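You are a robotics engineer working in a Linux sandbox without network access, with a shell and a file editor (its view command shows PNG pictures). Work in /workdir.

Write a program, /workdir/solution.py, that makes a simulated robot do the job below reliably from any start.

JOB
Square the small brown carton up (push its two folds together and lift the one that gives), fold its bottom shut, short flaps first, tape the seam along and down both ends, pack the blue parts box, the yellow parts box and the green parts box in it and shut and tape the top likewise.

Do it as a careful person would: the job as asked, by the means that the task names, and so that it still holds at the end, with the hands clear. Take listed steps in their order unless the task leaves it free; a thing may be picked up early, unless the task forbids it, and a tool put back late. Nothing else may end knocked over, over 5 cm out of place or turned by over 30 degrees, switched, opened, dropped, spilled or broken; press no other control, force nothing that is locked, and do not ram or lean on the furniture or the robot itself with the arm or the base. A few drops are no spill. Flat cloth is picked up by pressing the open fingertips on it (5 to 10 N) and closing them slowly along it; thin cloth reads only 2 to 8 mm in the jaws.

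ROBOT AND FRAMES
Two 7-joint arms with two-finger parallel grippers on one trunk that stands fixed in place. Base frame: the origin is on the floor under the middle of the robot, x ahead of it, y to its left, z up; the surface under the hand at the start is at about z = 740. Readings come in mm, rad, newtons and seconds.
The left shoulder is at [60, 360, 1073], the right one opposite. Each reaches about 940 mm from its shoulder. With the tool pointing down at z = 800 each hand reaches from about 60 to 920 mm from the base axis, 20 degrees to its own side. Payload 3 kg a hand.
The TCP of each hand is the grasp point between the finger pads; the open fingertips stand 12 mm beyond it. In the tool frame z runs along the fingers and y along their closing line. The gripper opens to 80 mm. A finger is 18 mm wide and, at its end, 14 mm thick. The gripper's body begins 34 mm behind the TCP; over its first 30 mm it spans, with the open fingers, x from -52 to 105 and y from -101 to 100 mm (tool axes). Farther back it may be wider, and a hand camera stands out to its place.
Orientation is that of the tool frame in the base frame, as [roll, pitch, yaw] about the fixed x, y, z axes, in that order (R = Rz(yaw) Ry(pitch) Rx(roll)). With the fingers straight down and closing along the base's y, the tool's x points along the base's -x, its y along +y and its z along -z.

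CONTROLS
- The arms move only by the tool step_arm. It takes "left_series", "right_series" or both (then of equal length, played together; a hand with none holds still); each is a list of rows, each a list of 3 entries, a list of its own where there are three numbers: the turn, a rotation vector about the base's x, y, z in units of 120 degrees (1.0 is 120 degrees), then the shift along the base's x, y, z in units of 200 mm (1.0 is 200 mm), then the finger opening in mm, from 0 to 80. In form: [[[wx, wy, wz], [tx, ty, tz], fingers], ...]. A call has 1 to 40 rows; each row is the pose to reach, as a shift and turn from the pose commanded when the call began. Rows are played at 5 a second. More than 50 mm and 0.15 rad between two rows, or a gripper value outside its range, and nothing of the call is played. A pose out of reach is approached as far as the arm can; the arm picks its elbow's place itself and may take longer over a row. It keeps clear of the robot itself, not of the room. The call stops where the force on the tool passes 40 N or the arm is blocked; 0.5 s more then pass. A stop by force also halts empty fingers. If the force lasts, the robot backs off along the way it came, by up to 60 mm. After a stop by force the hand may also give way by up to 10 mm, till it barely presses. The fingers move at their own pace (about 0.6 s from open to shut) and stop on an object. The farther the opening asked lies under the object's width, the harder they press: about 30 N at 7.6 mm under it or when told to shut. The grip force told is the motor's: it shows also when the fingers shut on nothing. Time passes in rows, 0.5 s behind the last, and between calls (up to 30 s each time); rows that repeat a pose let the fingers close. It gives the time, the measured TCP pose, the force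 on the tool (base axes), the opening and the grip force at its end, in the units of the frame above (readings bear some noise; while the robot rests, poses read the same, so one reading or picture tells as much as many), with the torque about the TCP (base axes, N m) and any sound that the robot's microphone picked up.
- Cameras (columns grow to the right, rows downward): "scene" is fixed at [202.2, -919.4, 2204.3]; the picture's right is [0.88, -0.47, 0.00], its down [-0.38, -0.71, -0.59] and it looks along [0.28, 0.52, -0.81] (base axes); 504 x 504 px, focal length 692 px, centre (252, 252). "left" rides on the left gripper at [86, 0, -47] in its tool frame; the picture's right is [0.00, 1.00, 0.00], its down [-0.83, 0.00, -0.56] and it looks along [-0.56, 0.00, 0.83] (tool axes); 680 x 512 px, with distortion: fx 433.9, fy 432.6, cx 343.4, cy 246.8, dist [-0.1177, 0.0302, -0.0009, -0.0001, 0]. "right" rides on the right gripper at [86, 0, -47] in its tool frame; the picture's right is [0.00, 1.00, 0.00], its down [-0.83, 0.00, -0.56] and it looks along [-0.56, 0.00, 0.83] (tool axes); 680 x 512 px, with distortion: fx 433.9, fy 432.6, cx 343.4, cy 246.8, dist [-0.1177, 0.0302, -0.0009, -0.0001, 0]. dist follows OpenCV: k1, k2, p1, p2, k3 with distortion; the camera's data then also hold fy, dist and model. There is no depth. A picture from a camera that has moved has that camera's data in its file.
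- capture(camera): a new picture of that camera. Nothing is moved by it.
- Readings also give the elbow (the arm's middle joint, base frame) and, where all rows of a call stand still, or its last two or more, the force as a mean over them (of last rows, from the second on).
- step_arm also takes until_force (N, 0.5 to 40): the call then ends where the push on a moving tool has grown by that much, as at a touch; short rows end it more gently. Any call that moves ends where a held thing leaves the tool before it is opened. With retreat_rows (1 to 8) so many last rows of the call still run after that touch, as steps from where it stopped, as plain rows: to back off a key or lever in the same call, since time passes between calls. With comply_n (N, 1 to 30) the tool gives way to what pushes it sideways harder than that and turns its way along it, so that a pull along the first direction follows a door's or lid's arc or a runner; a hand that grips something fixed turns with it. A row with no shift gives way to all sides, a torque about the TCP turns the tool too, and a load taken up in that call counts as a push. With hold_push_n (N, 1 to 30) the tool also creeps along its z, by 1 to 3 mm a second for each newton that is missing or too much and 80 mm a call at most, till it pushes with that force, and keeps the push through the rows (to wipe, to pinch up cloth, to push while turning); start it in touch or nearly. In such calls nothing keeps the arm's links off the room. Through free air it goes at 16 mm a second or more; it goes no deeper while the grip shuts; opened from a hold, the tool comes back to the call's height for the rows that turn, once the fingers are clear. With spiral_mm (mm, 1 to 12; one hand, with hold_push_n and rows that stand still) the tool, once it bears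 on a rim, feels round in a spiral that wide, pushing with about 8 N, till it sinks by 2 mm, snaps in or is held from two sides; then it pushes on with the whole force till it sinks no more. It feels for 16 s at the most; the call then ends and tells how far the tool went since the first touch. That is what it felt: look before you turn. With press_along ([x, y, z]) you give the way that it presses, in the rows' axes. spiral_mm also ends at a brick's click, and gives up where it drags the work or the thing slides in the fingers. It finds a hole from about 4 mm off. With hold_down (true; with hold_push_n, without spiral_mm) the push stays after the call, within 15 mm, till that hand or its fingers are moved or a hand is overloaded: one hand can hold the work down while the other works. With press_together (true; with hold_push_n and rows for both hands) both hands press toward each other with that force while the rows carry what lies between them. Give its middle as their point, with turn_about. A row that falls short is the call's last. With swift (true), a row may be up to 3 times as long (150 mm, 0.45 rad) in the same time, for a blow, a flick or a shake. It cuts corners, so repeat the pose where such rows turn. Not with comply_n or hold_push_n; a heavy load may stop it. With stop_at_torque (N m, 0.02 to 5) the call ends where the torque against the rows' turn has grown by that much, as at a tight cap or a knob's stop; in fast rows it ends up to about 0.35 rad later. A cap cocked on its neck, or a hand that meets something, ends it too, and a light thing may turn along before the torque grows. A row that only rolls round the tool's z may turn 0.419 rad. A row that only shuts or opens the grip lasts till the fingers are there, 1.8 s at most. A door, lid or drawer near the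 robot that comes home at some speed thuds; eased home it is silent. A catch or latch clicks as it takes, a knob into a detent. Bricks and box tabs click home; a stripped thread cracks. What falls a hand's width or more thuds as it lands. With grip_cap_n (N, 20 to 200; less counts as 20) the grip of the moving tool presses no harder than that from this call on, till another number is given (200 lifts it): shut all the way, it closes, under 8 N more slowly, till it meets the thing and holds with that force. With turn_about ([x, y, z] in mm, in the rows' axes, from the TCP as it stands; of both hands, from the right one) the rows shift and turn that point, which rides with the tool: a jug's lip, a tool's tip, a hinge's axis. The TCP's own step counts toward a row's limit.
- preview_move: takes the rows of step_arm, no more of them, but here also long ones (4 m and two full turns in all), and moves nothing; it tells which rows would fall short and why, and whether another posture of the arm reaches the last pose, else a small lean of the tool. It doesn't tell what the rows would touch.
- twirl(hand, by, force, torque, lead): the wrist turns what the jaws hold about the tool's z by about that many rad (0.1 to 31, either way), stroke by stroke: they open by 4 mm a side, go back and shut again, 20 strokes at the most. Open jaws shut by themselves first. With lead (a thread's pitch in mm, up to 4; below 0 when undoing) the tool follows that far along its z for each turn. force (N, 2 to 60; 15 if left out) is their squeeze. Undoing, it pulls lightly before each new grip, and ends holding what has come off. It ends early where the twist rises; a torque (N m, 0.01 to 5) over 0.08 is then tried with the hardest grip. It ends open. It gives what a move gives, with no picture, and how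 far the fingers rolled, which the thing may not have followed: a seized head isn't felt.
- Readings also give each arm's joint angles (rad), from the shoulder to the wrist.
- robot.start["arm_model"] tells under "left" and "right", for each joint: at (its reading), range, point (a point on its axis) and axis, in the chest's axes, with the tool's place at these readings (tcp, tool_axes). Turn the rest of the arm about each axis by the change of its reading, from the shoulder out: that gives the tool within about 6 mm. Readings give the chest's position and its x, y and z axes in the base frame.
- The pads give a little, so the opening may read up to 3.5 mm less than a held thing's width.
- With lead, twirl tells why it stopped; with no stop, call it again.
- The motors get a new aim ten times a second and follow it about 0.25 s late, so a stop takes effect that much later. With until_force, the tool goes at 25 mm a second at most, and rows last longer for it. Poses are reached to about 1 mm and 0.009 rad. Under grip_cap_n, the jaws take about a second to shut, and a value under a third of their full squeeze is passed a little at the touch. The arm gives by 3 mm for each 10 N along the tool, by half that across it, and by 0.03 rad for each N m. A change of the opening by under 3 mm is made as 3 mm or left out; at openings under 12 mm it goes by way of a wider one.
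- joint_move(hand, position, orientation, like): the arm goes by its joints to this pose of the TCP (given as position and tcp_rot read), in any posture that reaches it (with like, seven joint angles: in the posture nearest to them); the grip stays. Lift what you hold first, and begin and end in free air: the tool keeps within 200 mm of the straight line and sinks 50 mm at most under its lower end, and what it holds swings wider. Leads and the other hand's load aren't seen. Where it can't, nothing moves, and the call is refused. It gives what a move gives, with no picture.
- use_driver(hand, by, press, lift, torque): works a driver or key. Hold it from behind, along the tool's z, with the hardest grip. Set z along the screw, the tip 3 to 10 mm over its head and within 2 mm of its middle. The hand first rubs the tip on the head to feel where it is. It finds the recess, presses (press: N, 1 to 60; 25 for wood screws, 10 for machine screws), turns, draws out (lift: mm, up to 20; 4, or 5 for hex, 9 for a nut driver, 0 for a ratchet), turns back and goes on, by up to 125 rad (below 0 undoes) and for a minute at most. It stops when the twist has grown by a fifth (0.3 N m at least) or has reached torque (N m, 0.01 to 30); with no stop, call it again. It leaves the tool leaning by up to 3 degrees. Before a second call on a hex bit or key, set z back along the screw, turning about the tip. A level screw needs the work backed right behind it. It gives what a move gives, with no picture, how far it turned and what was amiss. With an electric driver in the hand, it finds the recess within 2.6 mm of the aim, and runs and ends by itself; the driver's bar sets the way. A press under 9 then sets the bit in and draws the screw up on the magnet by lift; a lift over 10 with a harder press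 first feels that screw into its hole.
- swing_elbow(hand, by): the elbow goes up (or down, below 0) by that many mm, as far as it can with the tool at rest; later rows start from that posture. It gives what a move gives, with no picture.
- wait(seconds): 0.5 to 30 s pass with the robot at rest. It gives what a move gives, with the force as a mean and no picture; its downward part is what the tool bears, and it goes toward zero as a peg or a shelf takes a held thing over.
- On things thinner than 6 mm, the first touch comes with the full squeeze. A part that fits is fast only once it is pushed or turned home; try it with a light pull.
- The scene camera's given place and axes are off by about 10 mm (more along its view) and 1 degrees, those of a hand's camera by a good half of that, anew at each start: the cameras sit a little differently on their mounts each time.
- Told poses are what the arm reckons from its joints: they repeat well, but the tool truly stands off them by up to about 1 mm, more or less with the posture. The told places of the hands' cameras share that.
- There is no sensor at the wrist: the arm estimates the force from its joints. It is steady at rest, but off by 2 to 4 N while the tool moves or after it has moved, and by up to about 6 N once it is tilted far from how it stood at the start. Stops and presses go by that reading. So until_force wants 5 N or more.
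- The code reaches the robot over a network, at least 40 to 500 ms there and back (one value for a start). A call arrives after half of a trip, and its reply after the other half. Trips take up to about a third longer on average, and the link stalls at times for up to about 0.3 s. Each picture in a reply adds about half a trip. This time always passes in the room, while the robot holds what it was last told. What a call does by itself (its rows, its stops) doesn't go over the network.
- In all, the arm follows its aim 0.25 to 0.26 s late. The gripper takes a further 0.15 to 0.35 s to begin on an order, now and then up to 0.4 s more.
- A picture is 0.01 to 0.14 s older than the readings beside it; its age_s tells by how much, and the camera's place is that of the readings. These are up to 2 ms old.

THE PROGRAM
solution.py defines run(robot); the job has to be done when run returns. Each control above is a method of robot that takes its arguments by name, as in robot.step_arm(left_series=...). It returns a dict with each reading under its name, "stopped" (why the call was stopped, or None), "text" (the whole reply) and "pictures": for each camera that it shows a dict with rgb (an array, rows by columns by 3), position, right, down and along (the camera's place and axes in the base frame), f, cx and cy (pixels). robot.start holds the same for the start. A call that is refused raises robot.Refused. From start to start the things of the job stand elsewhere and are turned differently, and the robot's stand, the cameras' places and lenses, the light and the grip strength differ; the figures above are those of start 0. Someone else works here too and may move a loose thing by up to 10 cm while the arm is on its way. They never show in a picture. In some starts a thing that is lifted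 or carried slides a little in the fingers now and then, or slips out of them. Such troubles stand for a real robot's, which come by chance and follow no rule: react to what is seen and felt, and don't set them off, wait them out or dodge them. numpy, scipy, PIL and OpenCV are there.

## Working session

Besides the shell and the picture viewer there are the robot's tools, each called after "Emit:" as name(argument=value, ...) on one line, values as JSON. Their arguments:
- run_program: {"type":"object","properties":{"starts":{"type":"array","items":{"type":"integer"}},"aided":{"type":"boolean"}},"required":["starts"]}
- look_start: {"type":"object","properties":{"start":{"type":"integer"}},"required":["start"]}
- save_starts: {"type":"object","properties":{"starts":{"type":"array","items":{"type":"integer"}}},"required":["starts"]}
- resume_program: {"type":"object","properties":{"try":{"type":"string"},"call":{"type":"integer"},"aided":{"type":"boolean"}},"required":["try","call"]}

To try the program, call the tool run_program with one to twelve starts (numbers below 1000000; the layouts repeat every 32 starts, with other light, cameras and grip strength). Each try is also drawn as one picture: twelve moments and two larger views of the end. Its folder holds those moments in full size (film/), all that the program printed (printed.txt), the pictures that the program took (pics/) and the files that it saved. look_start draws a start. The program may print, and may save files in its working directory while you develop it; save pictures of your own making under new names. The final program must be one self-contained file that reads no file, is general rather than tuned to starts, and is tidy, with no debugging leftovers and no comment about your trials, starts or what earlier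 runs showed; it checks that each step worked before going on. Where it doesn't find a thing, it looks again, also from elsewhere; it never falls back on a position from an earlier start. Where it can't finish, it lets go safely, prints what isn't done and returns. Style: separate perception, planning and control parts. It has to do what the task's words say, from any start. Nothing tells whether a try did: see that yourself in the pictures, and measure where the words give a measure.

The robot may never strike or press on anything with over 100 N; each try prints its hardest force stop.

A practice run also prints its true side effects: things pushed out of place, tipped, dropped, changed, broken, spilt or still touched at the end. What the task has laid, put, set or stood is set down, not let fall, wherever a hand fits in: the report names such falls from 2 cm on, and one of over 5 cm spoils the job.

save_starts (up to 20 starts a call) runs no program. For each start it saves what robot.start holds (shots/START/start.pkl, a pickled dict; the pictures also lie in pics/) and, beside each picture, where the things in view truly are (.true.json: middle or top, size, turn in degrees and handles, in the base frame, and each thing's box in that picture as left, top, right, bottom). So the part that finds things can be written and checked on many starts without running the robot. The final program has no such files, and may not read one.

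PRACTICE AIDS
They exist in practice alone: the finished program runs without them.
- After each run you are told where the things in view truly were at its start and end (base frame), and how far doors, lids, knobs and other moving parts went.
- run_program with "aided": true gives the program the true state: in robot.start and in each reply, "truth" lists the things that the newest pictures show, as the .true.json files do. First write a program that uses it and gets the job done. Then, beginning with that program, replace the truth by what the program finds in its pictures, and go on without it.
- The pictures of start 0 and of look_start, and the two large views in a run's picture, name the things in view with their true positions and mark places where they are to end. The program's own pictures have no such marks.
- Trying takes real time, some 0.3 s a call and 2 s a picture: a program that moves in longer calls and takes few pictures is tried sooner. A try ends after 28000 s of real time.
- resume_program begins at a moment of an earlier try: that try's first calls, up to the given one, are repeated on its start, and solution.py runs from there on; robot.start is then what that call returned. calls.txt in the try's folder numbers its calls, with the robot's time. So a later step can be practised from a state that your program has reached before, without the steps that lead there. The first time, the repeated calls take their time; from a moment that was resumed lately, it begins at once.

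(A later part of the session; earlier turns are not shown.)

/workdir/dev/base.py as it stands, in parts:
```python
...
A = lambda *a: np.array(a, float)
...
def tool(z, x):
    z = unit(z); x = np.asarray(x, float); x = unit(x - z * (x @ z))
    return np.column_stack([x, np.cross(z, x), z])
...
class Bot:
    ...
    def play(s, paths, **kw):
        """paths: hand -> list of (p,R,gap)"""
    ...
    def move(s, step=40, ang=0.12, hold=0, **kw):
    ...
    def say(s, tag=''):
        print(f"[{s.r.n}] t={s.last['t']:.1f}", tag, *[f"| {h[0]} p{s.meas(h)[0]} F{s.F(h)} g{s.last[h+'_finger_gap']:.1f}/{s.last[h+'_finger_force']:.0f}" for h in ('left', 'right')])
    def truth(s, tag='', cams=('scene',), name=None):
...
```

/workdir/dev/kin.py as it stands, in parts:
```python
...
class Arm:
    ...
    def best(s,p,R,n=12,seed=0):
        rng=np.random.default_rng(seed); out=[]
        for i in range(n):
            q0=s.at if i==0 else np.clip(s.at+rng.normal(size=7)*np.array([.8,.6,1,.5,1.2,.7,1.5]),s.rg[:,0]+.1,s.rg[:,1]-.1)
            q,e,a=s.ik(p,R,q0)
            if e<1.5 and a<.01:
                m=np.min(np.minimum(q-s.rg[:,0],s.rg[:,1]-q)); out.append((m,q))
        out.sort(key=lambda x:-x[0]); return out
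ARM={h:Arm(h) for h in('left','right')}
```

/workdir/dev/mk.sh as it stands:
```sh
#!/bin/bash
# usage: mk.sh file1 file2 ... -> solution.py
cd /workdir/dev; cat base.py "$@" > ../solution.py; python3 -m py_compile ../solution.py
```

```bash
cd /workdir; cat > dev/e2.py <<'E'
def run(robot):
    b = Bot(robot, 44)
    RR = tool(-Z, -Y)
    p = b.cmd['right'][0]
    b.move(right=[(A(720, -214, 923.5), RR), (A(720, -229, 923.5), RR)], step=5); b.say('sq')
    T = b.truth('sq'); print(T['C left bottom flap'], T['C back bottom flap'])
    H = A(683, 20, 801)
    def left(psi, r=52, off=3):
        a = np.radians(psi); ph = np.radians(np.interp(psi, [0, 60, 120], [60, 45, 15]))
        z = A(np.cos(ph), -np.sin(ph), 0)
        tip = H + r * A(-np.cos(a), -np.sin(a), 0) + off * A(-np.sin(a), np.cos(a), 0)
        return (tip - 12 * z, tool(z, Z), 0)
    p, R, _ = left(0, off=30)
    b.move(left=[(A(540, 200, 900), R, 0), (p + A(-40, 0, 0), R, 0), (p, R, 0)]); b.say('ready'); print(b.last['left_joint angles'])
    b.move(left=left(0, off=10)); prev = 0
    for psi in (30, 60, 90, 105, 120, 135, 90, 60, 30):
        b.play({'left': [left(t, off=np.interp(t, [0, 90], [10, 5])) for t in np.linspace(prev, psi, 5)[1:]] }); prev = psi; b.say(f'psi {psi}')
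        b.truth(psi, ('scene', 'left'), f'f{psi}')
        if b.last['stopped']: break
E
dev/mk.sh e2.py
```

```text
(no output)
```

Emit:
resume_program(try="017_start10", call=44, aided=true)

```text
start 10: the program crashed; ended at 53 s after 5 calls; force stops 0; side effects: pc carton right is still touched; pc carton back is still touched; picture: runs/018_start10/film.png
truly, at the start (base frame, mm): small brown carton middle [730.0, -100.0, 742.0], turned -90.0 degrees; blue parts box middle [915.0, 106.0, 760.0], turned 109.0 degrees; small brown carton inside top [685.0, -100.0, 828.0], turned -90.0 degrees; yellow parts box middle [658.0, 217.0, 760.0], turned 137.0 degrees; green parts box middle [815.0, 119.0, 760.0], turned 89.0 degrees; small brown carton back bottom flap middle [636.0, -270.0, 752.0], turned to 0.0 degrees (shut 90.0, open 0.0); small brown carton right bottom flap middle [640.0, -305.0, 745.0], turned to -0.0 degrees (shut 90.0, open 0.0); small brown carton back wall middle [730.0, -270.0, 752.0], turned to 178.0 degrees (shut 90.0, open 0.0); small brown carton right wall middle [730.0, -305.0, 745.0], turned to 2.0 degrees (shut 90.0, open 0.0); small brown carton front bottom flap middle [636.0, -100.0, 742.0], turned to 0.0 degrees (shut 90.0, open 0.0); small brown carton left bottom flap middle [640.0, -65.0, 749.0], turned to 0.0 degrees (shut 90.0, open 0.0); red button middle [640.0, 380.0, 746.0], turned -90.0 degrees; small brown carton back top flap middle [824.0, -270.0, 752.0], turned to 0.0 degrees (shut 90.0, open 0.0); small brown carton right top flap middle [820.0, -305.0, 745.0], turned to -0.0 degrees (shut 90.0, open 0.0); cream shaft socket middle [633.0, 459.0, 750.0], turned -80.0 degrees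; small brown carton left wall middle [730.0, -65.0, 749.0], turned to 2.0 degrees (shut 90.0, open 0.0)
truly, at the end (base frame, mm): small brown carton middle [730.0, -101.0, 742.0], turned -89.0 degrees; blue parts box middle [915.0, 106.0, 760.0], turned 109.0 degrees; yellow parts box middle [658.0, 217.0, 760.0], turned 137.0 degrees; green parts box middle [815.0, 119.0, 760.0], turned 89.0 degrees; small brown carton right wall middle [732.0, -222.0, 829.0], turned to 90.3 degrees (shut 90.0, open 0.0); small brown carton right bottom flap middle [642.0, -223.0, 828.0], turned to -0.0 degrees (shut 90.0, open 0.0); small brown carton back wall middle [730.0, -100.0, 915.0], turned to 89.7 degrees (shut 90.0, open 0.0); small brown carton right top flap middle [821.0, -221.0, 828.0], turned to -0.0 degrees (shut 90.0, open 0.0); small brown carton back bottom flap middle [636.0, -101.0, 915.0], turned to 0.0 degrees (shut 90.0, open 0.0); small brown carton back top flap middle [823.0, -98.0, 915.0], turned to 0.0 degrees (shut 90.0, open 0.0); small brown carton left bottom flap middle [638.0, 20.0, 829.0], turned to 0.0 degrees (shut 90.0, open 0.0); small brown carton front bottom flap middle [636.0, -102.0, 742.0], turned to 0.1 degrees (shut 90.0, open 0.0); small brown carton front top flap middle [823.0, -99.0, 742.0], turned to 0.1 degrees (shut 90.0, open 0.0); small brown carton left wall middle [728.0, 22.0, 829.0], turned to 90.3 degrees (shut 90.0, open 0.0); small brown carton left top flap middle [818.0, 23.0, 829.0], turned to 0.0 degrees (shut 90.0, open 0.0); leaflet middle [1024.0, -185.0, 873.0], turned -90.0 degrees
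truly, parts that move: small brown carton back bottom flap turns from 90 (shut) to 0 (open) degrees: 0 at the start, 0 to 0 on the way, 0 at the end; small brown carton right bottom flap turns from 90 (shut) to 0 (open) degrees: -0 at the start, -0 to -0 on the way, -0 at the end; small brown carton back wall turns from 90 (shut) to 0 (open) degrees: 178 at the start, 79.6 to 178 on the way, 89.7 at the end; small brown carton right wall turns from 90 (shut) to 0 (open) degrees: 2 at the start, 2 to 100.4 on the way, 90.3 at the end; small brown carton front bottom flap turns from 90 (shut) to 0 (open) degrees: 0 at the start, 0 to 0.1 on the way, 0.1 at the end; small brown carton left bottom flap turns from 90 (shut) to 0 (open) degrees: 0 at the start, 0 to 0 on the way, 0 at the end; small brown carton back top flap turns from 90 (shut) to 0 (open) degrees: 0 at the start, 0 to 0 on the way, 0 at the end; small brown carton right top flap turns from 90 (shut) to 0 (open) degrees: -0 at the start, -0 to -0 on the way, -0 at the end
[45] t=45.7 sq | l p[648.1 276.9 949.5] F[ 0.9 -1.2  0.2] g12.5/0 | r p[ 720.8 -228.8  926.2] F[ 2.  -0.3  8.5] g30.1/0
   T sq [730.0, -101.0, 742.0] yaw -89.0 tilt 0 bbf=0 btf=0 bw=90 fbf=0 ftf=0 lbf=0 ltf=0 lw=90 rbf=-0 rtf=-0 rw=90
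{'name': 'small brown carton left bottom flap', 'centre': [638.0, 21.0, 829.0], 'handles': [[603.0, 20.0, 856.0]], 'moves': 'turns', 'axis': [0.0, 0.01, 1.0], 'pivot': [681.0, 21.0, 829.0], 'now': 0.0, 'shut_open': [90.0, 0.0]} {'name': 'small brown carton back bottom flap', 'centre': [636.0, -101.0, 915.0], 'handles': [[602.0, -140.0, 915.0]], 'moves': 'turns', 'axis': [0.02, -1.0, 0.0], 'pivot': [679.0, -100.0, 915.0], 'now': 0.0, 'shut_open': [90.0, 0.0]}
  stopped: short ['left hand out of reach, approached as far as the arm can: row 17 (row 17: joint 2, 5 at its end (1 is 
[47] t=51.8 ready | l p[577.1 226.2 917.7] F[ 1.6  1.1 -2.5] g0.0/20 | r p[ 720.8 -229.1  926.2] F[0.6 0.  8.7] g30.1/0
[-1.529, 1.723, 1.271, 2.468, -2.864, 0.543, -1.491]
  stopped: short ['left hand out of reach, approached as far as the arm can: row 1 (row 1: joint 2, 5 at its end (1 is at
Traceback (most recent call last):
  File "solution.py", line 135, in run
    b.play({'left': [left(t, off=np.interp(t, [0, 90], [10, 5])) for t in np.linspace(prev, psi, 5)[1:]] }); prev = psi; b.say(f'psi {psi}')
    ~~~~~~^^^^^^^^^^^^^^^^^^^^^^^^^^^^^^^^^^^^^^^^^^^^^^^^^^^^^^^^^^^^^^^^^^^^^^^^^^^^^^^^^^^^^^^^^^^^^^^^^
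  File "solution.py", line 50, in play
    s.last = s.r.step_arm(**a, **kw)
             ~~~~~~~~~~~~^^^^^^^^^^^
  File "solution.py", line 31, in f
    return v(**kw)
Refused: row 1 steps farther than a row can; nothing moved
```

```bash
cd /workdir; ls; ls dev runs; cat dev/base.py; cat dev/mk.sh
```

```text
__pycache__
dev
pics
runs
shots
solution.py
start0
dev:
base.py
calib0.py
e1.py
e2.py
e3.py
e4.py
kin.py
mk.sh
mont.py

runs:
002_start1
004_start0
005_start10
006_start10
007_start10
008_start10
009_start10
010_start10
011_start10
012_start10
013_start10
014_start10
015_start10
016_start10
017_start10
018_start10
import time, pickle, os
import numpy as np
import cv2
from scipy.spatial.transform import Rotation as Rot
np.set_printoptions(precision=1, suppress=True, linewidth=160)
A = lambda *a: np.array(a, float)
X, Y, Z = np.eye(3)
def unit(v):
    v = np.asarray(v, float); return v / np.linalg.norm(v)
def rot(axis, deg):
    return Rot.from_rotvec(unit(axis) * np.radians(deg)).as_matrix()
def tool(z, x):
    z = unit(z); x = np.asarray(x, float); x = unit(x - z * (x @ z))
    return np.column_stack([x, np.cross(z, x), z])
DOWN = tool(-Z, -X)
CAM_P = A(86, 0, -47)
CAM_R = np.column_stack([A(0, 1, 0), unit([-0.8268, 0, -0.5625]), unit([-0.5625, 0, 0.8268])])
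def cam_pose(eye, target, down):
    al = unit(np.asarray(target, float) - eye); d = np.asarray(down, float); d = unit(d - al * (d @ al))
    Rc = np.column_stack([np.cross(d, al), d, al])
    R = Rc @ CAM_R.T
    return np.asarray(eye, float) - R @ CAM_P, R

class Counted:
    def __init__(s, robot, n): s.robot = robot; s.n = n
    def __getattr__(s, k):
        v = getattr(s.robot, k)
        if k in ('start', 'Refused') or not callable(v): return v
        def f(**kw):
            s.n += 1
            return v(**kw)
        return f
class Bot:
    def __init__(s, robot, n0=0):
        s.r = Counted(robot, n0); s.last = robot.start
        s.cmd = {h: s.meas(h) for h in ('left', 'right')}
        s.gap = {h: (80.0 if s.last[h + '_finger_gap'] > 78 else (0.0 if s.last[h+'_finger_force'] > 5 else s.last[h + '_finger_gap'])) for h in ('left', 'right')}
    def meas(s, h):
        return np.array(s.last[h + '_position'], float), Rot.from_euler('xyz', s.last[h + '_tcp_rot']).as_matrix()
    def F(s, h): return np.array(s.last[h + '_contact_force'])
    def play(s, paths, **kw):
        """paths: hand -> list of (p,R,gap)"""
        n = len(next(iter(paths.values())))
        for i in range(0, n, 40):
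            a = {}
            for h, path in paths.items():
                p0, R0 = s.cmd[h]
                a[h + '_series'] = [[list(map(float, Rot.from_matrix(R @ R0.T).as_rotvec() / np.radians(120))), list(map(float, (p - p0) / 200)), float(g)] for p, R, g in path[i:i + 40]]
            t0 = time.time()
            s.last = s.r.step_arm(**a, **kw)
            short = [f'{k}: {v}' for k, v in s.last.items() if 'out of reach' in k]
            if short and not s.last['stopped']: s.last['stopped'] = 'short ' + str(short)
            ex = [f'{k}: {v}' for k, v in s.last.items() if not (k.startswith(('left_', 'right_', 'chest')) or 'joints allow' in k or 'out of reach' in k or k.startswith('stopped') or k in ('t', 'text', 'pictures', 'truth', 'stopped'))]
            if ex: print('  extra', ex)
            for h, path in paths.items():
                p, R, g = path[i:i + 40][-1]
                s.gap[h] = g
                s.cmd[h] = s.meas(h) if s.last['stopped'] else (p, R)
                if not s.last['stopped'] and np.linalg.norm(s.meas(h)[0] - p) > 6:
                    print('  off', h, s.meas(h)[0], p)
            if s.last['stopped']:
                print('  stopped:', s.last['stopped'][:110]); break
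        return s.last
    def move(s, step=40, ang=0.12, hold=0, **kw):
        goals = {h: kw.pop(h) for h in ('left', 'right') if h in kw}
        ways = {h: (g if isinstance(g, list) else [g]) for h, g in goals.items()}
        m = max(len(w) for w in ways.values())
        cur = {h: (*s.cmd[h], s.gap[h]) for h in ways}
        paths = {h: [] for h in ways}
        for k in range(m):
            nxt = {}; n = 1
            for h, w in ways.items():
                g = list(w[min(k, len(w) - 1)]) + [None] * 2
                nxt[h] = tuple(cur[h][j] if g[j] is None else g[j] for j in range(3))
                n = max(n, int(np.ceil(np.linalg.norm(nxt[h][0] - cur[h][0]) / step)), int(np.ceil(Rot.from_matrix(nxt[h][1] @ cur[h][1].T).magnitude() / ang)))
            for h in ways:
                (p0, R0, g0), (p1, R1, g1) = cur[h], nxt[h]
                rv = Rot.from_matrix(R1 @ R0.T).as_rotvec()
                for i in range(1, n + 1):
                    paths[h].append((p0 + (np.asarray(p1, float) - p0) * i / n, Rot.from_rotvec(rv * i / n).as_matrix() @ R0, g1))
                cur[h] = (np.asarray(p1, float), R1, g1)
        for h in ways: paths[h] += [paths[h][-1]] * hold
        return s.play(paths, **kw)
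    def snap(s, cam, name=None):
        s.cap = r = s.r.capture(camera=cam)
        pic = r['pictures'][cam]
        if name:
            pickle.dump(dict(pic=pic, truth=r.get('truth'), read={k: v for k, v in s.last.items() if k not in ('pictures', 'truth')}), open(name + '.pkl', 'wb'))
            cv2.imwrite(name + '.png', pic['rgb'][..., ::-1])
        return pic
    def say(s, tag=''):
        print(f"[{s.r.n}] t={s.last['t']:.1f}", tag, *[f"| {h[0]} p{s.meas(h)[0]} F{s.F(h)} g{s.last[h+'_finger_gap']:.1f}/{s.last[h+'_finger_force']:.0f}" for h in ('left', 'right')])
    def truth(s, tag='', cams=('scene',), name=None):
        T = {}
        for c in cams:
            s.snap(c, name and f'{name}_{c[0]}')
            tr = s.cap.get('truth') or []
            for x in (tr['things'] if isinstance(tr, dict) else tr): T[x['name'].replace('small brown carton', 'C').strip()] = x
        c = T.get('C', {})
        ab = lambda n: ''.join(w[0] for w in n.split()[1:])
        print('   T', tag, c.get('centre'), 'yaw', c.get('yaw'), 'tilt', c.get('tilt'), ' '.join(f"{ab(n)}={x['now']:.0f}" for n, x in sorted(T.items()) if 'now' in x))
        return T

def ray(pic, uv):
    uv = np.atleast_2d(np.asarray(uv, float))
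    K = np.array([[pic['f'], 0, pic['cx']], [0, pic.get('fy', pic['f']), pic['cy']], [0, 0, 1]])
    n = cv2.undistortPoints(uv[:, None], K, np.asarray(pic.get('dist', np.zeros(5)), float))[:, 0]
    return n[:, :1] * np.asarray(pic['right']) + n[:, 1:] * np.asarray(pic['down']) + np.asarray(pic['along'])
def onz(pic, uv, z):
    d = ray(pic, uv); o = np.asarray(pic['position'])
    return o + d * ((z - o[2]) / d[:, 2:])
def proj(pic, P):
    P = np.atleast_2d(P) - np.asarray(pic['position'])
    c = P @ np.column_stack([pic['right'], pic['down'], pic['along']])
    x, y = c[:, 0] / c[:, 2], c[:, 1] / c[:, 2]
    k1, k2, p1, p2, k3 = pic.get('dist', np.zeros(5))
    r2 = x * x + y * y; g = 1 + k1 * r2 + k2 * r2 ** 2 + k3 * r2 ** 3
    return np.column_stack([pic['f'] * (x * g + 2 * p1 * x * y + p2 * (r2 + 2 * x * x)) + pic['cx'], pic.get('fy', pic['f']) * (y * g + p1 * (r2 + 2 * y * y) + 2 * p2 * x * y) + pic['cy']])
#!/bin/bash
# usage: mk.sh file1 file2 ... -> solution.py
cd /workdir/dev; cat base.py "$@" > ../solution.py; python3 -m py_compile ../solution.py
```

```bash
cd /workdir; cat dev/kin.py; cat dev/calib0.py; cat dev/e4.py
```

```text
# offline arm model
import numpy as np, pickle
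from scipy.spatial.transform import Rotation as Rot
M = pickle.load(open('/workdir/shots/0/start.pkl','rb'))['arm_model']
CH = np.array([0,0,1073.])
def rv(a,t):
    K=np.array([[0,-a[2],a[1]],[a[2],0,-a[0]],[-a[1],a[0],0]]); return np.eye(3)+np.sin(t)*K+(1-np.cos(t))*K@K
class Arm:
    def __init__(s,h):
        m=M[h]; s.h=h; s.at=np.array(m['at']); s.rg=np.array(m['range']); s.pt=np.array(m['point'])+CH; s.ax=np.array(m['axis']); s.ax/=np.linalg.norm(s.ax,axis=1)[:,None]
        s.tcp=np.array(m['tcp'])+CH; s.R=np.array(m['tool_axes']).T
    def fk(s,q,full=False):
        R=np.eye(3); t=np.zeros(3); P=[];W=[]
        for i in range(7):
            P.append(R@s.pt[i]+t); W.append(R@s.ax[i])
            Ri=rv(s.ax[i],q[i]-s.at[i]); t=t+R@(s.pt[i]-Ri@s.pt[i]); R=R@Ri
        p=R@s.tcp+t
        return (p,R@s.R,np.array(P),np.array(W)) if full else (p,R@s.R)
    def ik(s,p,R,q0=None,it=80,pull=0.05):
        q=np.array(s.at if q0 is None else q0,float); lo=s.rg[:,0]+.02; hi=s.rg[:,1]-.02; hi=hi.copy(); lo=lo.copy(); lo[3]=0.49
        for k in range(it):
            pp,RR,P,W=s.fk(q,True)
            e=np.r_[(p-pp)/300,Rot.from_matrix(R@RR.T).as_rotvec()]
            if np.linalg.norm(e)<1e-3 and k>3: break
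            J=np.vstack([np.cross(W,pp-P).T/300,W.T])
            n=np.linalg.norm(e)
            if n>.3: e=e*.3/n
            act=np.ones(7,bool)
            for _ in range(3):
                Ja=J*act
                Jp=Ja.T@np.linalg.inv(Ja@Ja.T+1e-3*np.eye(6))
                mid=(lo+hi)/2; u=(q-mid)/((hi-lo)/2)
                dq=Jp@e+(np.eye(7)-Jp@Ja)@(-pull*u**5*act if k<it*0.6 else np.zeros(7))
                bad=((q+dq>hi)|(q+dq<lo))&act
                if not bad.any(): break
                act&=~bad
            q=np.clip(q+dq,lo,hi)
        pp,RR=s.fk(q)
        return q,np.linalg.norm(p-pp),Rot.from_matrix(R@RR.T).magnitude()
    def best(s,p,R,n=12,seed=0):
        rng=np.random.default_rng(seed); out=[]
        for i in range(n):
            q0=s.at if i==0 else np.clip(s.at+rng.normal(size=7)*np.array([.8,.6,1,.5,1.2,.7,1.5]),s.rg[:,0]+.1,s.rg[:,1]-.1)
            q,e,a=s.ik(p,R,q0)
            if e<1.5 and a<.01:
                m=np.min(np.minimum(q-s.rg[:,0],s.rg[:,1]-q)); out.append((m,q))
        out.sort(key=lambda x:-x[0]); return out
ARM={h:Arm(h) for h in('left','right')}
import sys; sys.path.insert(0,'/workdir/dev')
from base import *
from scipy.optimize import least_squares
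def axes(p): 
    R=np.column_stack([p['right'],p['down'],p['along']]); u,_,v=np.linalg.svd(R); return u@v
def norm_pts(pic,uv):
    K=np.array([[pic['f'],0,pic['cx']],[0,pic.get('fy',pic['f']),pic['cy']],[0,0,1]])
    n=cv2.undistortPointsIter(np.asarray(uv,float)[:,None],K,np.asarray(pic.get('dist',np.zeros(5)),float),None,None,(3,20,1e-9))[:,0]
    return np.c_[n,np.ones(len(n))]
def fixed(pic,x):
    R=axes(pic); q=dict(pic); q['position']=pic['position']+R@x[3:6]; R2=R@Rot.from_rotvec(x[:3]).as_matrix()
    q['right'],q['down'],q['along']=R2.T; return q
def calibrate(pics,verbose=True):
    sift=cv2.SIFT_create(1500,contrastThreshold=0.02); F=[]
    for p in pics:
        g=cv2.cvtColor(p['rgb'],cv2.COLOR_RGB2GRAY); m=np.full(g.shape,255,np.uint8); m[370:,:215]=0; m[370:,505:]=0
        k,d=sift.detectAndCompute(g,m); F.append((norm_pts(p,[x.pt for x in k])if k else None,d))
    bf=cv2.BFMatcher(); I=[];J=[];a=[];c=[]
    for i in range(len(pics)):
        for j in range(i):
            if np.linalg.norm(pics[i]['position']-pics[j]['position'])<30: continue
            for m,n in bf.knnMatch(F[i][1],F[j][1],k=2):
                if m.distance<.7*n.distance: I.append(i);J.append(j);a.append(F[i][0][m.queryIdx]);c.append(F[j][0][m.trainIdx])
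    I,J,a,c=map(np.array,(I,J,a,c)); Rs=np.array([axes(p) for p in pics]); Ps=np.array([p['position'] for p in pics])
    def res(x):
        dR=Rot.from_rotvec(x[:3]).as_matrix(); R=Rs@dR; P=Ps+Rs@x[3:6]
        u=np.einsum('nij,nj->ni',R[I],a); v=np.einsum('nij,nj->ni',R[J],c); t=P[J]-P[I]
        u/=np.linalg.norm(u,axis=1)[:,None]; v/=np.linalg.norm(v,axis=1)[:,None]
        n1=np.cross(t,u); n2=np.cross(t,v)
        return 434*np.sum(n1*v,1)/np.sqrt(np.sum(n1**2,1)+np.sum(n2**2,1))
    x=np.zeros(6); keep=np.abs(res(x))<15
    for sc in (3,1,.4):
        s=least_squares(lambda x:np.r_[res(x)[keep],x[:3]/.01*.3,x[3:]/5*.3],x,loss='cauchy',f_scale=sc,x_scale=[.01]*3+[5]*3); x=s.x
    r=res(x)
    if verbose:
        print('n',len(r),'inl',(abs(r)<1).sum(),'med before',np.median(abs(res(np.zeros(6)))).round(2),'after',np.median(abs(r)).round(2),'rot deg',np.round(np.degrees(x[:3]),2).tolist(),'t',x[3:].round(2).tolist())
    return x
def tri(obs):
    Am=np.zeros((3,3));b=np.zeros(3)
    for pic,uv in obs:
        d=unit(ray(pic,uv)[0]); Pm=np.eye(3)-np.outer(d,d); Am+=Pm;b+=Pm@pic['position']
    x=np.linalg.solve(Am,b); return x,[float(np.linalg.norm(proj(p,x)-uv).round(1)) for p,uv in obs]
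def load(run,n): return pickle.load(open(f'/workdir/runs/{run}/{n}.pkl','rb'))['pic']
if __name__=='__main__':
    print(cv2.__version__)
    names='g_top g_top3 g_front g_left g_left2 g_top4 g_right board'.split()
    pics=[load('004_start0',n) for n in names]
    t=time.time(); x=calibrate(pics); print(time.time()-t)
    calibrate(pics[:4]); calibrate(pics[4:]); calibrate(pics[::2])
    t,f,l,l2,r=[fixed(load('004_start0',n),x) for n in('g_top','g_front','g_left','g_left2','g_right')]
    print('hub',tri([(t,(264,302)),(f,(272,248)),(l,(454,218)),(l2,(433,198)),(r,(548,362))]))
    print('roller',tri([(t,(211,431)),(f,(246,290)),(l,(541,255)),(l2,(580,228))]))
    print('plate',tri([(t,(284,193)),(f,(275,162)),(l,(366,154)),(l2,(320,145)),(r,(421,412))]))
    print('carton corners',onz(t,[(432,37),(423,374)],753.5))
ROLL = A(-190, -33, 0)
def gp(r, a):
    R = rot(Y, a) @ rot(X, 90) @ DOWN
    return (np.asarray(r, float) - R @ ROLL, R, 0)
def run(robot):
    b = Bot(robot, 25)
    def st(tag):
        p, R = b.meas('right'); print(tag, b.r.n, 'roller', p + R @ ROLL, 'F', b.F('right'), 'M', b.last['right_moment'], 'gap', b.last['right_finger_gap'])
    b.move(right=gp((670, -280, 800), 60), left=cam_pose(A(640, 120, 1000), A(740, -220, 770), Z))
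    for y, a, z, xs in ((-190, 80, 758, (760, 690)), (-110, 95, 760, (760, 690)), (-340, 45, 750, (690, 780))):
        b.move(right=[gp((xs[0], y, 800), a), gp((xs[0], y, 772), a)], hold=1)
        b.move(right=gp((xs[0], y, z), a), step=3, hold=5); st('press')
        b.move(right=gp((xs[1], y, z), a), step=5); st('pull')
        b.move(right=gp((xs[1], y, 800), a), step=8); st('up')
        b.snap('left', f'u{a}')
    b.move(right=(A(550,-450,1050),))
    b.move(left=cam_pose(A(600, -100, 1000), A(730, -220, 750), X))
    b.snap('left', 'u')
```

View /workdir/start0/pics/000_scene.png

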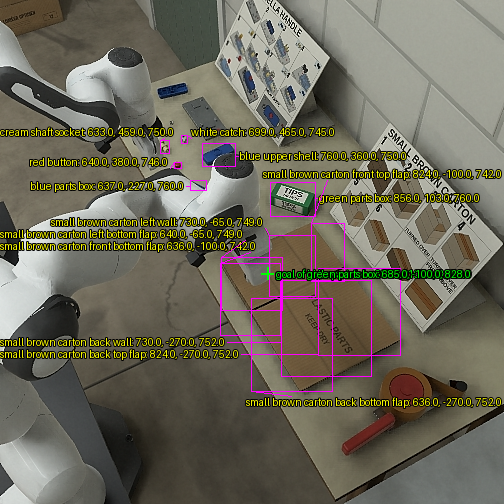

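```bash
cd /workdir; ls runs/018_start10 runs/018_start10/* | head -60; cat runs/018_start10/printed.txt | tail -30; cat solution.py | tail -40; cat shots/10/pics/*scene.true.json | head -150
```

```text
runs/018_start10/calls.txt
runs/018_start10/film.png
runs/018_start10/printed.txt
runs/018_start10/solution.py

runs/018_start10:
calls.txt
film
film.png
pics
printed.txt
solution.py

runs/018_start10/film:
00_40s.png
01_40s.png
02_46s.png
03_46s.png
04_46s.png
05_46s.png
06_46s.png
07_52s.png
08_52s.png
09_52s.png
10_53s.png
11_53s.png

runs/018_start10/pics:
059_scene.json
059_scene.png
[45] t=45.7 sq | l p[648.1 276.9 949.5] F[ 0.9 -1.2  0.2] g12.5/0 | r p[ 720.8 -228.8  926.2] F[ 2.  -0.3  8.5] g30.1/0
   T sq [730.0, -101.0, 742.0] yaw -89.0 tilt 0 bbf=0 btf=0 bw=90 fbf=0 ftf=0 lbf=0 ltf=0 lw=90 rbf=-0 rtf=-0 rw=90
{'name': 'small brown carton left bottom flap', 'centre': [638.0, 21.0, 829.0], 'handles': [[603.0, 20.0, 856.0]], 'moves': 'turns', 'axis': [0.0, 0.01, 1.0], 'pivot': [681.0, 21.0, 829.0], 'now': 0.0, 'shut_open': [90.0, 0.0]} {'name': 'small brown carton back bottom flap', 'centre': [636.0, -101.0, 915.0], 'handles': [[602.0, -140.0, 915.0]], 'moves': 'turns', 'axis': [0.02, -1.0, 0.0], 'pivot': [679.0, -100.0, 915.0], 'now': 0.0, 'shut_open': [90.0, 0.0]}
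  stopped: short ['left hand out of reach, approached as far as the arm can: row 17 (row 17: joint 2, 5 at its end (1 is 
[47] t=51.8 ready | l p[577.1 226.2 917.7] F[ 1.6  1.1 -2.5] g0.0/20 | r p[ 720.8 -229.1  926.2] F[0.6 0.  8.7] g30.1/0
[-1.529, 1.723, 1.271, 2.468, -2.864, 0.543, -1.491]
  stopped: short ['left hand out of reach, approached as far as the arm can: row 1 (row 1: joint 2, 5 at its end (1 is at
Traceback (most recent call last):
  File "solution.py", line 135, in run
    b.play({'left': [left(t, off=np.interp(t, [0, 90], [10, 5])) for t in np.linspace(prev, psi, 5)[1:]] }); prev = psi; b.say(f'psi {psi}')
    ~~~~~~^^^^^^^^^^^^^^^^^^^^^^^^^^^^^^^^^^^^^^^^^^^^^^^^^^^^^^^^^^^^^^^^^^^^^^^^^^^^^^^^^^^^^^^^^^^^^^^^^
  File "solution.py", line 50, in play
    s.last = s.r.step_arm(**a, **kw)
             ~~~~~~~~~~~~^^^^^^^^^^^
  File "solution.py", line 31, in f
    return v(**kw)
Refused: row 1 steps farther than a row can; nothing moved
            for x in (tr['things'] if isinstance(tr, dict) else tr): T[x['name'].replace('small brown carton', 'C').strip()] = x
        c = T.get('C', {})
        ab = lambda n: ''.join(w[0] for w in n.split()[1:])
        print('   T', tag, c.get('centre'), 'yaw', c.get('yaw'), 'tilt', c.get('tilt'), ' '.join(f"{ab(n)}={x['now']:.0f}" for n, x in sorted(T.items()) if 'now' in x))
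        return T

def ray(pic, uv):
    uv = np.atleast_2d(np.asarray(uv, float))
    K = np.array([[pic['f'], 0, pic['cx']], [0, pic.get('fy', pic['f']), pic['cy']], [0, 0, 1]])
    n = cv2.undistortPoints(uv[:, None], K, np.asarray(pic.get('dist', np.zeros(5)), float))[:, 0]
    return n[:, :1] * np.asarray(pic['right']) + n[:, 1:] * np.asarray(pic['down']) + np.asarray(pic['along'])
def onz(pic, uv, z):
    d = ray(pic, uv); o = np.asarray(pic['position'])
    return o + d * ((z - o[2]) / d[:, 2:])
def proj(pic, P):
    P = np.atleast_2d(P) - np.asarray(pic['position'])
    c = P @ np.column_stack([pic['right'], pic['down'], pic['along']])
    x, y = c[:, 0] / c[:, 2], c[:, 1] / c[:, 2]
    k1, k2, p1, p2, k3 = pic.get('dist', np.zeros(5))
    r2 = x * x + y * y; g = 1 + k1 * r2 + k2 * r2 ** 2 + k3 * r2 ** 3
    return np.column_stack([pic['f'] * (x * g + 2 * p1 * x * y + p2 * (r2 + 2 * x * x)) + pic['cx'], pic.get('fy', pic['f']) * (y * g + p1 * (r2 + 2 * y * y) + 2 * p2 * x * y) + pic['cy']])
def run(robot):
    b = Bot(robot, 44)
    RR = tool(-Z, -Y)
    p = b.cmd['right'][0]
    b.move(right=[(A(720, -214, 923.5), RR), (A(720, -229, 923.5), RR)], step=5); b.say('sq')
    T = b.truth('sq'); print(T['C left bottom flap'], T['C back bottom flap'])
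    H = A(683, 20, 801)
    def left(psi, r=52, off=3):
        a = np.radians(psi); ph = np.radians(np.interp(psi, [0, 60, 120], [60, 45, 15]))
        z = A(np.cos(ph), -np.sin(ph), 0)
        tip = H + r * A(-np.cos(a), -np.sin(a), 0) + off * A(-np.sin(a), np.cos(a), 0)
        return (tip - 12 * z, tool(z, Z), 0)
    p, R, _ = left(0, off=30)
    b.move(left=[(A(540, 200, 900), R, 0), (p + A(-40, 0, 0), R, 0), (p, R, 0)]); b.say('ready'); print(b.last['left_joint angles'])
    b.move(left=left(0, off=10)); prev = 0
    for psi in (30, 60, 90, 105, 120, 135, 90, 60, 30):
        b.play({'left': [left(t, off=np.interp(t, [0, 90], [10, 5])) for t in np.linspace(prev, psi, 5)[1:]] }); prev = psi; b.say(f'psi {psi}')
        b.truth(psi, ('scene', 'left'), f'f{psi}')
        if b.last['stopped']: break
{"time_s": 0.0, "things": [{"name": "small brown carton", "centre": [730.0, -100.0, 742.0], "size": [240.0, 101.0, 4.0], "yaw": -90.0, "tilt": 0, "foot_top_z": [740.0, 743.0]}, {"name": "blue parts box", "centre": [915.0, 106.0, 760.0], "size": [110.0, 52.0, 40.0], "yaw": 109.0, "tilt": 0, "foot_top_z": [740.0, 780.0], "box": [270, 171, 325, 222]}, {"name": "small brown carton inside", "top": [685.0, -100.0, 828.0], "size": [228.0, 158.0], "yaw": -90.0}, {"name": "yellow parts box", "centre": [658.0, 217.0, 760.0], "size": [110.0, 52.0, 40.0], "yaw": 137.0, "tilt": 0, "foot_top_z": [740.0, 780.0], "box": [151, 166, 191, 207]}, {"name": "green parts box", "centre": [815.0, 119.0, 760.0], "size": [110.0, 52.0, 40.0], "yaw": 89.0, "tilt": 0, "foot_top_z": [740.0, 780.0], "box": [228, 175, 268, 227]}, {"name": "small brown carton back bottom flap", "centre": [636.0, -270.0, 752.0], "handles": [[602.0, -309.0, 752.0]], "moves": "turns", "axis": [0.0, -1.0, 0.0], "pivot": [679.0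, -270.0, 752.0], "now": 0.0, "shut_open": [90.0, 0.0], "box": [158, 317, 253, 468]}, {"name": "small brown carton right bottom flap", "centre": [640.0, -305.0, 745.0], "handles": [[605.0, -277.0, 744.0]], "moves": "turns", "axis": [0.0, 1.0, -0.03], "pivot": [683.0, -305.0, 745.0], "now": -0.0, "shut_open": [90.0, 0.0], "box": [191, 451, 252, 469]}, {"name": "small brown carton back wall", "centre": [730.0, -270.0, 752.0], "moves": "turns", "axis": [-1.0, 0.0, 0.0], "pivot": [730.0, -390.0, 750.0], "now": 178.0, "shut_open": [90.0, 0.0], "box": [211, 303, 328, 453]}, {"name": "small brown carton right wall", "centre": [730.0, -305.0, 745.0], "moves": "turns", "axis": [-1.0, 0.0, 0.0], "pivot": [730.0, -220.0, 743.0], "now": 2.0, "shut_open": [90.0, 0.0], "box": [257, 434, 325, 454]}, {"name": "small brown carton front bottom flap", "centre": [636.0, -100.0, 742.0], "handles": [[601.0, -61.0, 742.0]], "moves": "turns", "axis": [0.0, 1.0, 0.0], "pivot": [679.0, -100.0, 742.0], "now": 0.0, "shut_open": [90.0, 0.0], "box": [151, 286, 211, 364]}, {"name": "small brown carton left bottom flap", "centre": [640.0, -65.0, 749.0], "handles": [[605.0, -92.0, 750.0]], "moves": "turns", "axis": [0.0, -1.0, 0.03], "pivot": [683.0, -65.0, 749.0], "now": 0.0, "shut_open": [90.0, 0.0], "box": [150, 250, 213, 326]}, {"name": "red button", "centre": [640.0, 380.0, 746.0], "size": [18.0, 18.0, 12.0], "yaw": -90.0, "tilt": 0, "foot_top_z": [740.0, 752.0]}, {"name": "small brown carton back top flap", "centre": [824.0, -270.0, 752.0], "handles": [[859.0, -270.0, 752.0]], "moves": "turns", "axis": [0.0, 1.0, 0.0], "pivot": [781.0, -270.0, 752.0], "now": 0.0, "shut_open": [90.0, 0.0], "box": [273, 294, 385, 431]}, {"name": "small brown carton right top flap", "centre": [820.0, -305.0, 745.0],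 "handles": [[855.0, -305.0, 745.0]], "moves": "turns", "axis": [0.0, -1.0, 0.03], "pivot": [777.0, -305.0, 745.0], "now": -0.0, "shut_open": [90.0, 0.0], "box": [328, 416, 382, 432]}, {"name": "cream shaft socket", "centre": [633.0, 459.0, 750.0], "size": [34.0, 20.0, 20.0], "yaw": -80.0, "tilt": 0, "foot_top_z": [740.0, 760.0]}, {"name": "small brown carton left wall", "centre": [730.0, -65.0, 749.0], "moves": "turns", "axis": [-1.0, 0.0, 0.0], "pivot": [730.0, -150.0, 750.0], "now": 2.0, "shut_open": [90.0, 0.0], "box": [192, 240, 270, 315]}]}
```

```bash
cd /workdir/dev; cat > /tmp/t.py <<'E'
import sys; sys.path.insert(0,'/workdir/dev')
from base import *
from kin import *
np.set_printoptions(precision=2)
print(ARM['left'].rg)
for ph in (0,20,40):
  for pit in (0,15,30):
    for nm,xx in (('camup',Z),('camdown',-Z),('camL',Y),('camR',-Y)):
        z=A(np.cos(np.radians(ph))*np.cos(np.radians(pit)),-np.sin(np.radians(ph))*np.cos(np.radians(pit)),-np.sin(np.radians(pit)))
        o=ARM['left'].best(A(660,-30,810),tool(z,xx),n=8)
        print(ph,pit,nm,[(round(m,2),q) for m,q in o[:1]])
E
python3 /tmp/t.py
```

```text
[[-2.86  2.86]
 [-1.73  1.73]
 [-2.86  2.86]
 [ 0.1   3.04]
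 [-2.86  2.86]
 [-0.58  3.12]
 [-3.65  2.08]]
0 0 camup [(np.float64(0.18), array([ 0.2 ,  1.02,  0.58,  1.86, -2.68,  1.5 , -0.58]))]
0 0 camdown []
0 0 camL [(np.float64(0.49), array([ 0.7 ,  0.89,  0.05,  1.82, -2.37,  1.28,  1.24]))]
0 0 camR [(np.float64(0.53), array([ 0.78,  0.89, -0.03,  1.81, -2.33,  1.24, -1.87]))]
0 15 camup [(np.float64(0.58), array([-1.69, -1.15,  2.23,  1.72, -1.92,  0.4 , -0.06]))]
0 15 camdown [(np.float64(0.06), array([ 1.6 ,  1.66, -0.98,  1.59,  1.55, -0.32,  0.13]))]
0 15 camL [(np.float64(0.59), array([ 0.66,  0.81,  0.04,  1.81, -2.27,  0.95,  1.14]))]
0 15 camR [(np.float64(0.62), array([ 0.75,  0.81, -0.05,  1.8 , -2.24,  0.91, -1.97]))]
0 30 camup [(np.float64(0.57), array([ 0.04,  0.93,  0.69,  1.81, -2.3 ,  0.96, -0.87]))]
0 30 camdown [(np.float64(0.33), array([ 1.57,  1.38, -1.11,  1.91, -0.2 , -0.25,  1.6 ]))]
0 30 camL [(np.float64(0.79), array([ 0.64,  0.77, -0.  ,  1.76, -2.07,  0.63,  0.95]))]
0 30 camR [(np.float64(0.83), array([ 0.76,  0.78, -0.14,  1.74, -2.03,  0.56, -2.15]))]
20 0 camup [(np.float64(0.13), array([ 0.86,  0.86, -0.21,  1.9 , -2.74,  1.15, -0.  ]))]
20 0 camdown [(np.float64(0.03), array([-0.54,  1.7 ,  1.14,  1.89,  2.69,  1.11,  1.97]))]
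20 0 camL [(np.float64(0.14), array([ 0.89,  0.87, -0.24,  1.9 , -2.73,  1.14,  1.58]))]
20 0 camR [(np.float64(0.18), array([ 1.  ,  0.9 , -0.35,  1.89, -2.68,  1.11, -1.49]))]
20 15 camup [(np.float64(0.07), array([ 0.54,  0.77,  0.08,  1.86, -2.79,  0.84, -0.23]))]
20 15 camdown []
20 15 camL [(np.float64(0.07), array([ 0.55,  0.77,  0.07,  1.86, -2.79,  0.84,  1.44]))]
20 15 camR [(np.float64(0.06), array([ 0.51,  0.78,  0.12,  1.86, -2.8 ,  0.85, -1.73]))]
20 30 camup [(np.float64(0.15), array([-0.35,  1.21,  1.01,  1.85, -2.71,  0.81, -1.2 ]))]
20 30 camdown [(np.float64(0.07), array([-0.3 ,  1.15,  0.96,  1.84, -2.69,  0.78,  2.01]))]
20 30 camL [(np.float64(0.24), array([ 0.19,  0.82,  0.42,  1.78, -2.63,  0.56,  1.11]))]
20 30 camR [(np.float64(0.22), array([ 0.49,  0.77,  0.1 ,  1.74, -2.64,  0.47, -1.8 ]))]
40 0 camup [(np.float64(0.26), array([-0.31,  1.2 ,  0.85,  1.86,  2.6 ,  0.94, -0.54]))]
40 0 camdown [(np.float64(0.12), array([-0.16,  1.06,  0.69,  1.88,  2.68,  1.02, -3.53]))]
40 0 camL [(np.float64(0.18), array([-0.16,  1.06,  0.69,  1.88,  2.68,  1.02,  1.18]))]
40 0 camR [(np.float64(0.18), array([-0.17,  1.06,  0.7 ,  1.88,  2.68,  1.02, -1.97]))]
40 15 camup []
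40 15 camdown []
40 15 camL []
40 15 camR []
40 30 camup [(np.float64(0.11), array([-1.73, -1.09,  2.25,  1.81,  2.76,  0.63,  1.07]))]
40 30 camdown [(np.float64(0.1), array([-1.67, -1.16,  2.18,  1.81,  2.76,  0.67, -1.98]))]
40 30 camL [(np.float64(0.08), array([-1.56, -1.32,  2.06,  1.83,  2.78,  0.73, -2.97]))]
40 30 camR [(np.float64(0.11), array([ 1.3 ,  0.99, -0.77,  1.79,  2.76,  0.59, -0.25]))]
```

```bash
cd /workdir; python3 -c "
import cv2
im=cv2.imread('runs/004_start0/board.png'); print(im.shape); cv2.imwrite('/tmp/b.png',cv2.resize(im,None,fx=1.6,fy=1.6,interpolation=cv2.INTER_CUBIC))"; cat runs/016_start10/solution.py | sed -n '/^def run/,$p'; cat runs/010_start10/solution.py | sed -n '/^def run/,$p'; cat runs/009_start10/solution.py | sed -n '/^def run/,$p'
```

```text
(512, 680, 3)
def run(robot):
    b = Bot(robot, 30)
    RR = tool(-Z, -Y); RL = tool(A(0, -0.05, -1), Y)
    p0 = A(720, -380, 761.5)
    arc = lambda a, o: p0 + A(0, 170 * (1 - np.cos(a)) + o, 170 * (np.sin(a) - np.sin(np.radians(2))))
    b.cmd['right'] = (arc(np.radians(40), -5), RR); b.cmd['left'] = (A(700, 29, 753), RL); b.gap['left'] = 12
    yB = -219
    def right(th):
        a = np.radians(th)
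        top = 746.9 + 170 * np.sin(a)
        y = yB - 170 * np.cos(a)
        return (A(720, y - 9 + np.interp(th, [41, 60, 90], [7, 6, 5]), top + 12 - np.interp(th, [41, 90], [4, 7])), RR, 30)
    def left(th):
        a = np.radians(th)
        return (A(700, 29 + max(0, 39 - 49 / np.tan(a)) + np.interp(th, [90, 100], [0, 8]), 753 + np.interp(th, [50, 60], [0, 2])), RL, 12)
    prev = 41
    for th in (50, 60, 70, 80, 86, 92, 98, 80, 60):
        ths = np.linspace(prev, th, 6)[1:]; prev = th
        b.play({'right': [right(t) for t in ths], 'left': [left(t) for t in ths]} if th != 80 or b.r.n < 40 else {'right': [right(t) for t in ths]}); b.say(f'th {th}')
        b.truth(th)
        if b.last['stopped']: break
        if th == 80 and b.r.n > 42: break
    p = b.cmd['right'][0]
    b.move(right=[(p + A(0, -40, 0),), (p + A(0, -110, -25),), (p + A(0, -160, -25),)], step=10); b.say('away')
    b.truth('away', name='sq')
    b.r.wait(seconds=10)
    b.truth('away')
def run(robot):
    b = Bot(robot, 17)
    RR = b.cmd['right'][1]
    b.cmd['right'] = (A(720, -380, 761.5), RR); b.cmd['left'] = (A(700, 29, 753), b.cmd['left'][1]); b.gap['left'] = 12
    p0 = A(720, -380, 761.5)
    prev = 2
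    for th in (3.5, 5, 8, 12, 20, 30, 40):
        path = []
        for a in np.radians(np.linspace(prev, th, 4)[1:]):
            path.append((p0 + A(0, 170 * (1 - np.cos(a)) - (0 if th < 10 else 5), 170 * (np.sin(a) - np.sin(np.radians(2)))), RR, 30))
        prev = th
        b.play({'right': path}); b.say(f'th {th}')
        b.truth(th, name=f'b{th}')
        if b.last['stopped']: break
    b.snap('left', 'b_l'); b.snap('right', 'b_r')
def run(robot):
    b = Bot(robot)
    RL = tool(A(0, -0.05, -1), Y)
    RR = tool(A(0, 0, -1), -Y)
    b.move(left=(A(700, 45, 800), RL, 12), right=(A(720, -420, 800), RR, 30), hold=1); b.say('above')
    b.move(left=(A(700, 40, 753),), right=(A(720, -410, 761.5),), hold=1); b.say('down')
    b.move(left=(A(700, 29, 753),), right=(A(720, -400, 761.5),), hold=1); b.say('in')
    b.truth('in')
    for y in (-396, -392, -388, -384, -380):
        b.move(right=(A(720, y, 761.5),), hold=2); b.say(f'press {y}')
        T = b.truth('press', ('scene', 'right'), f'p{y}')
        print({n: x['now'] for n, x in T.items() if 'wall' in n})
        if b.last['stopped']: break
```

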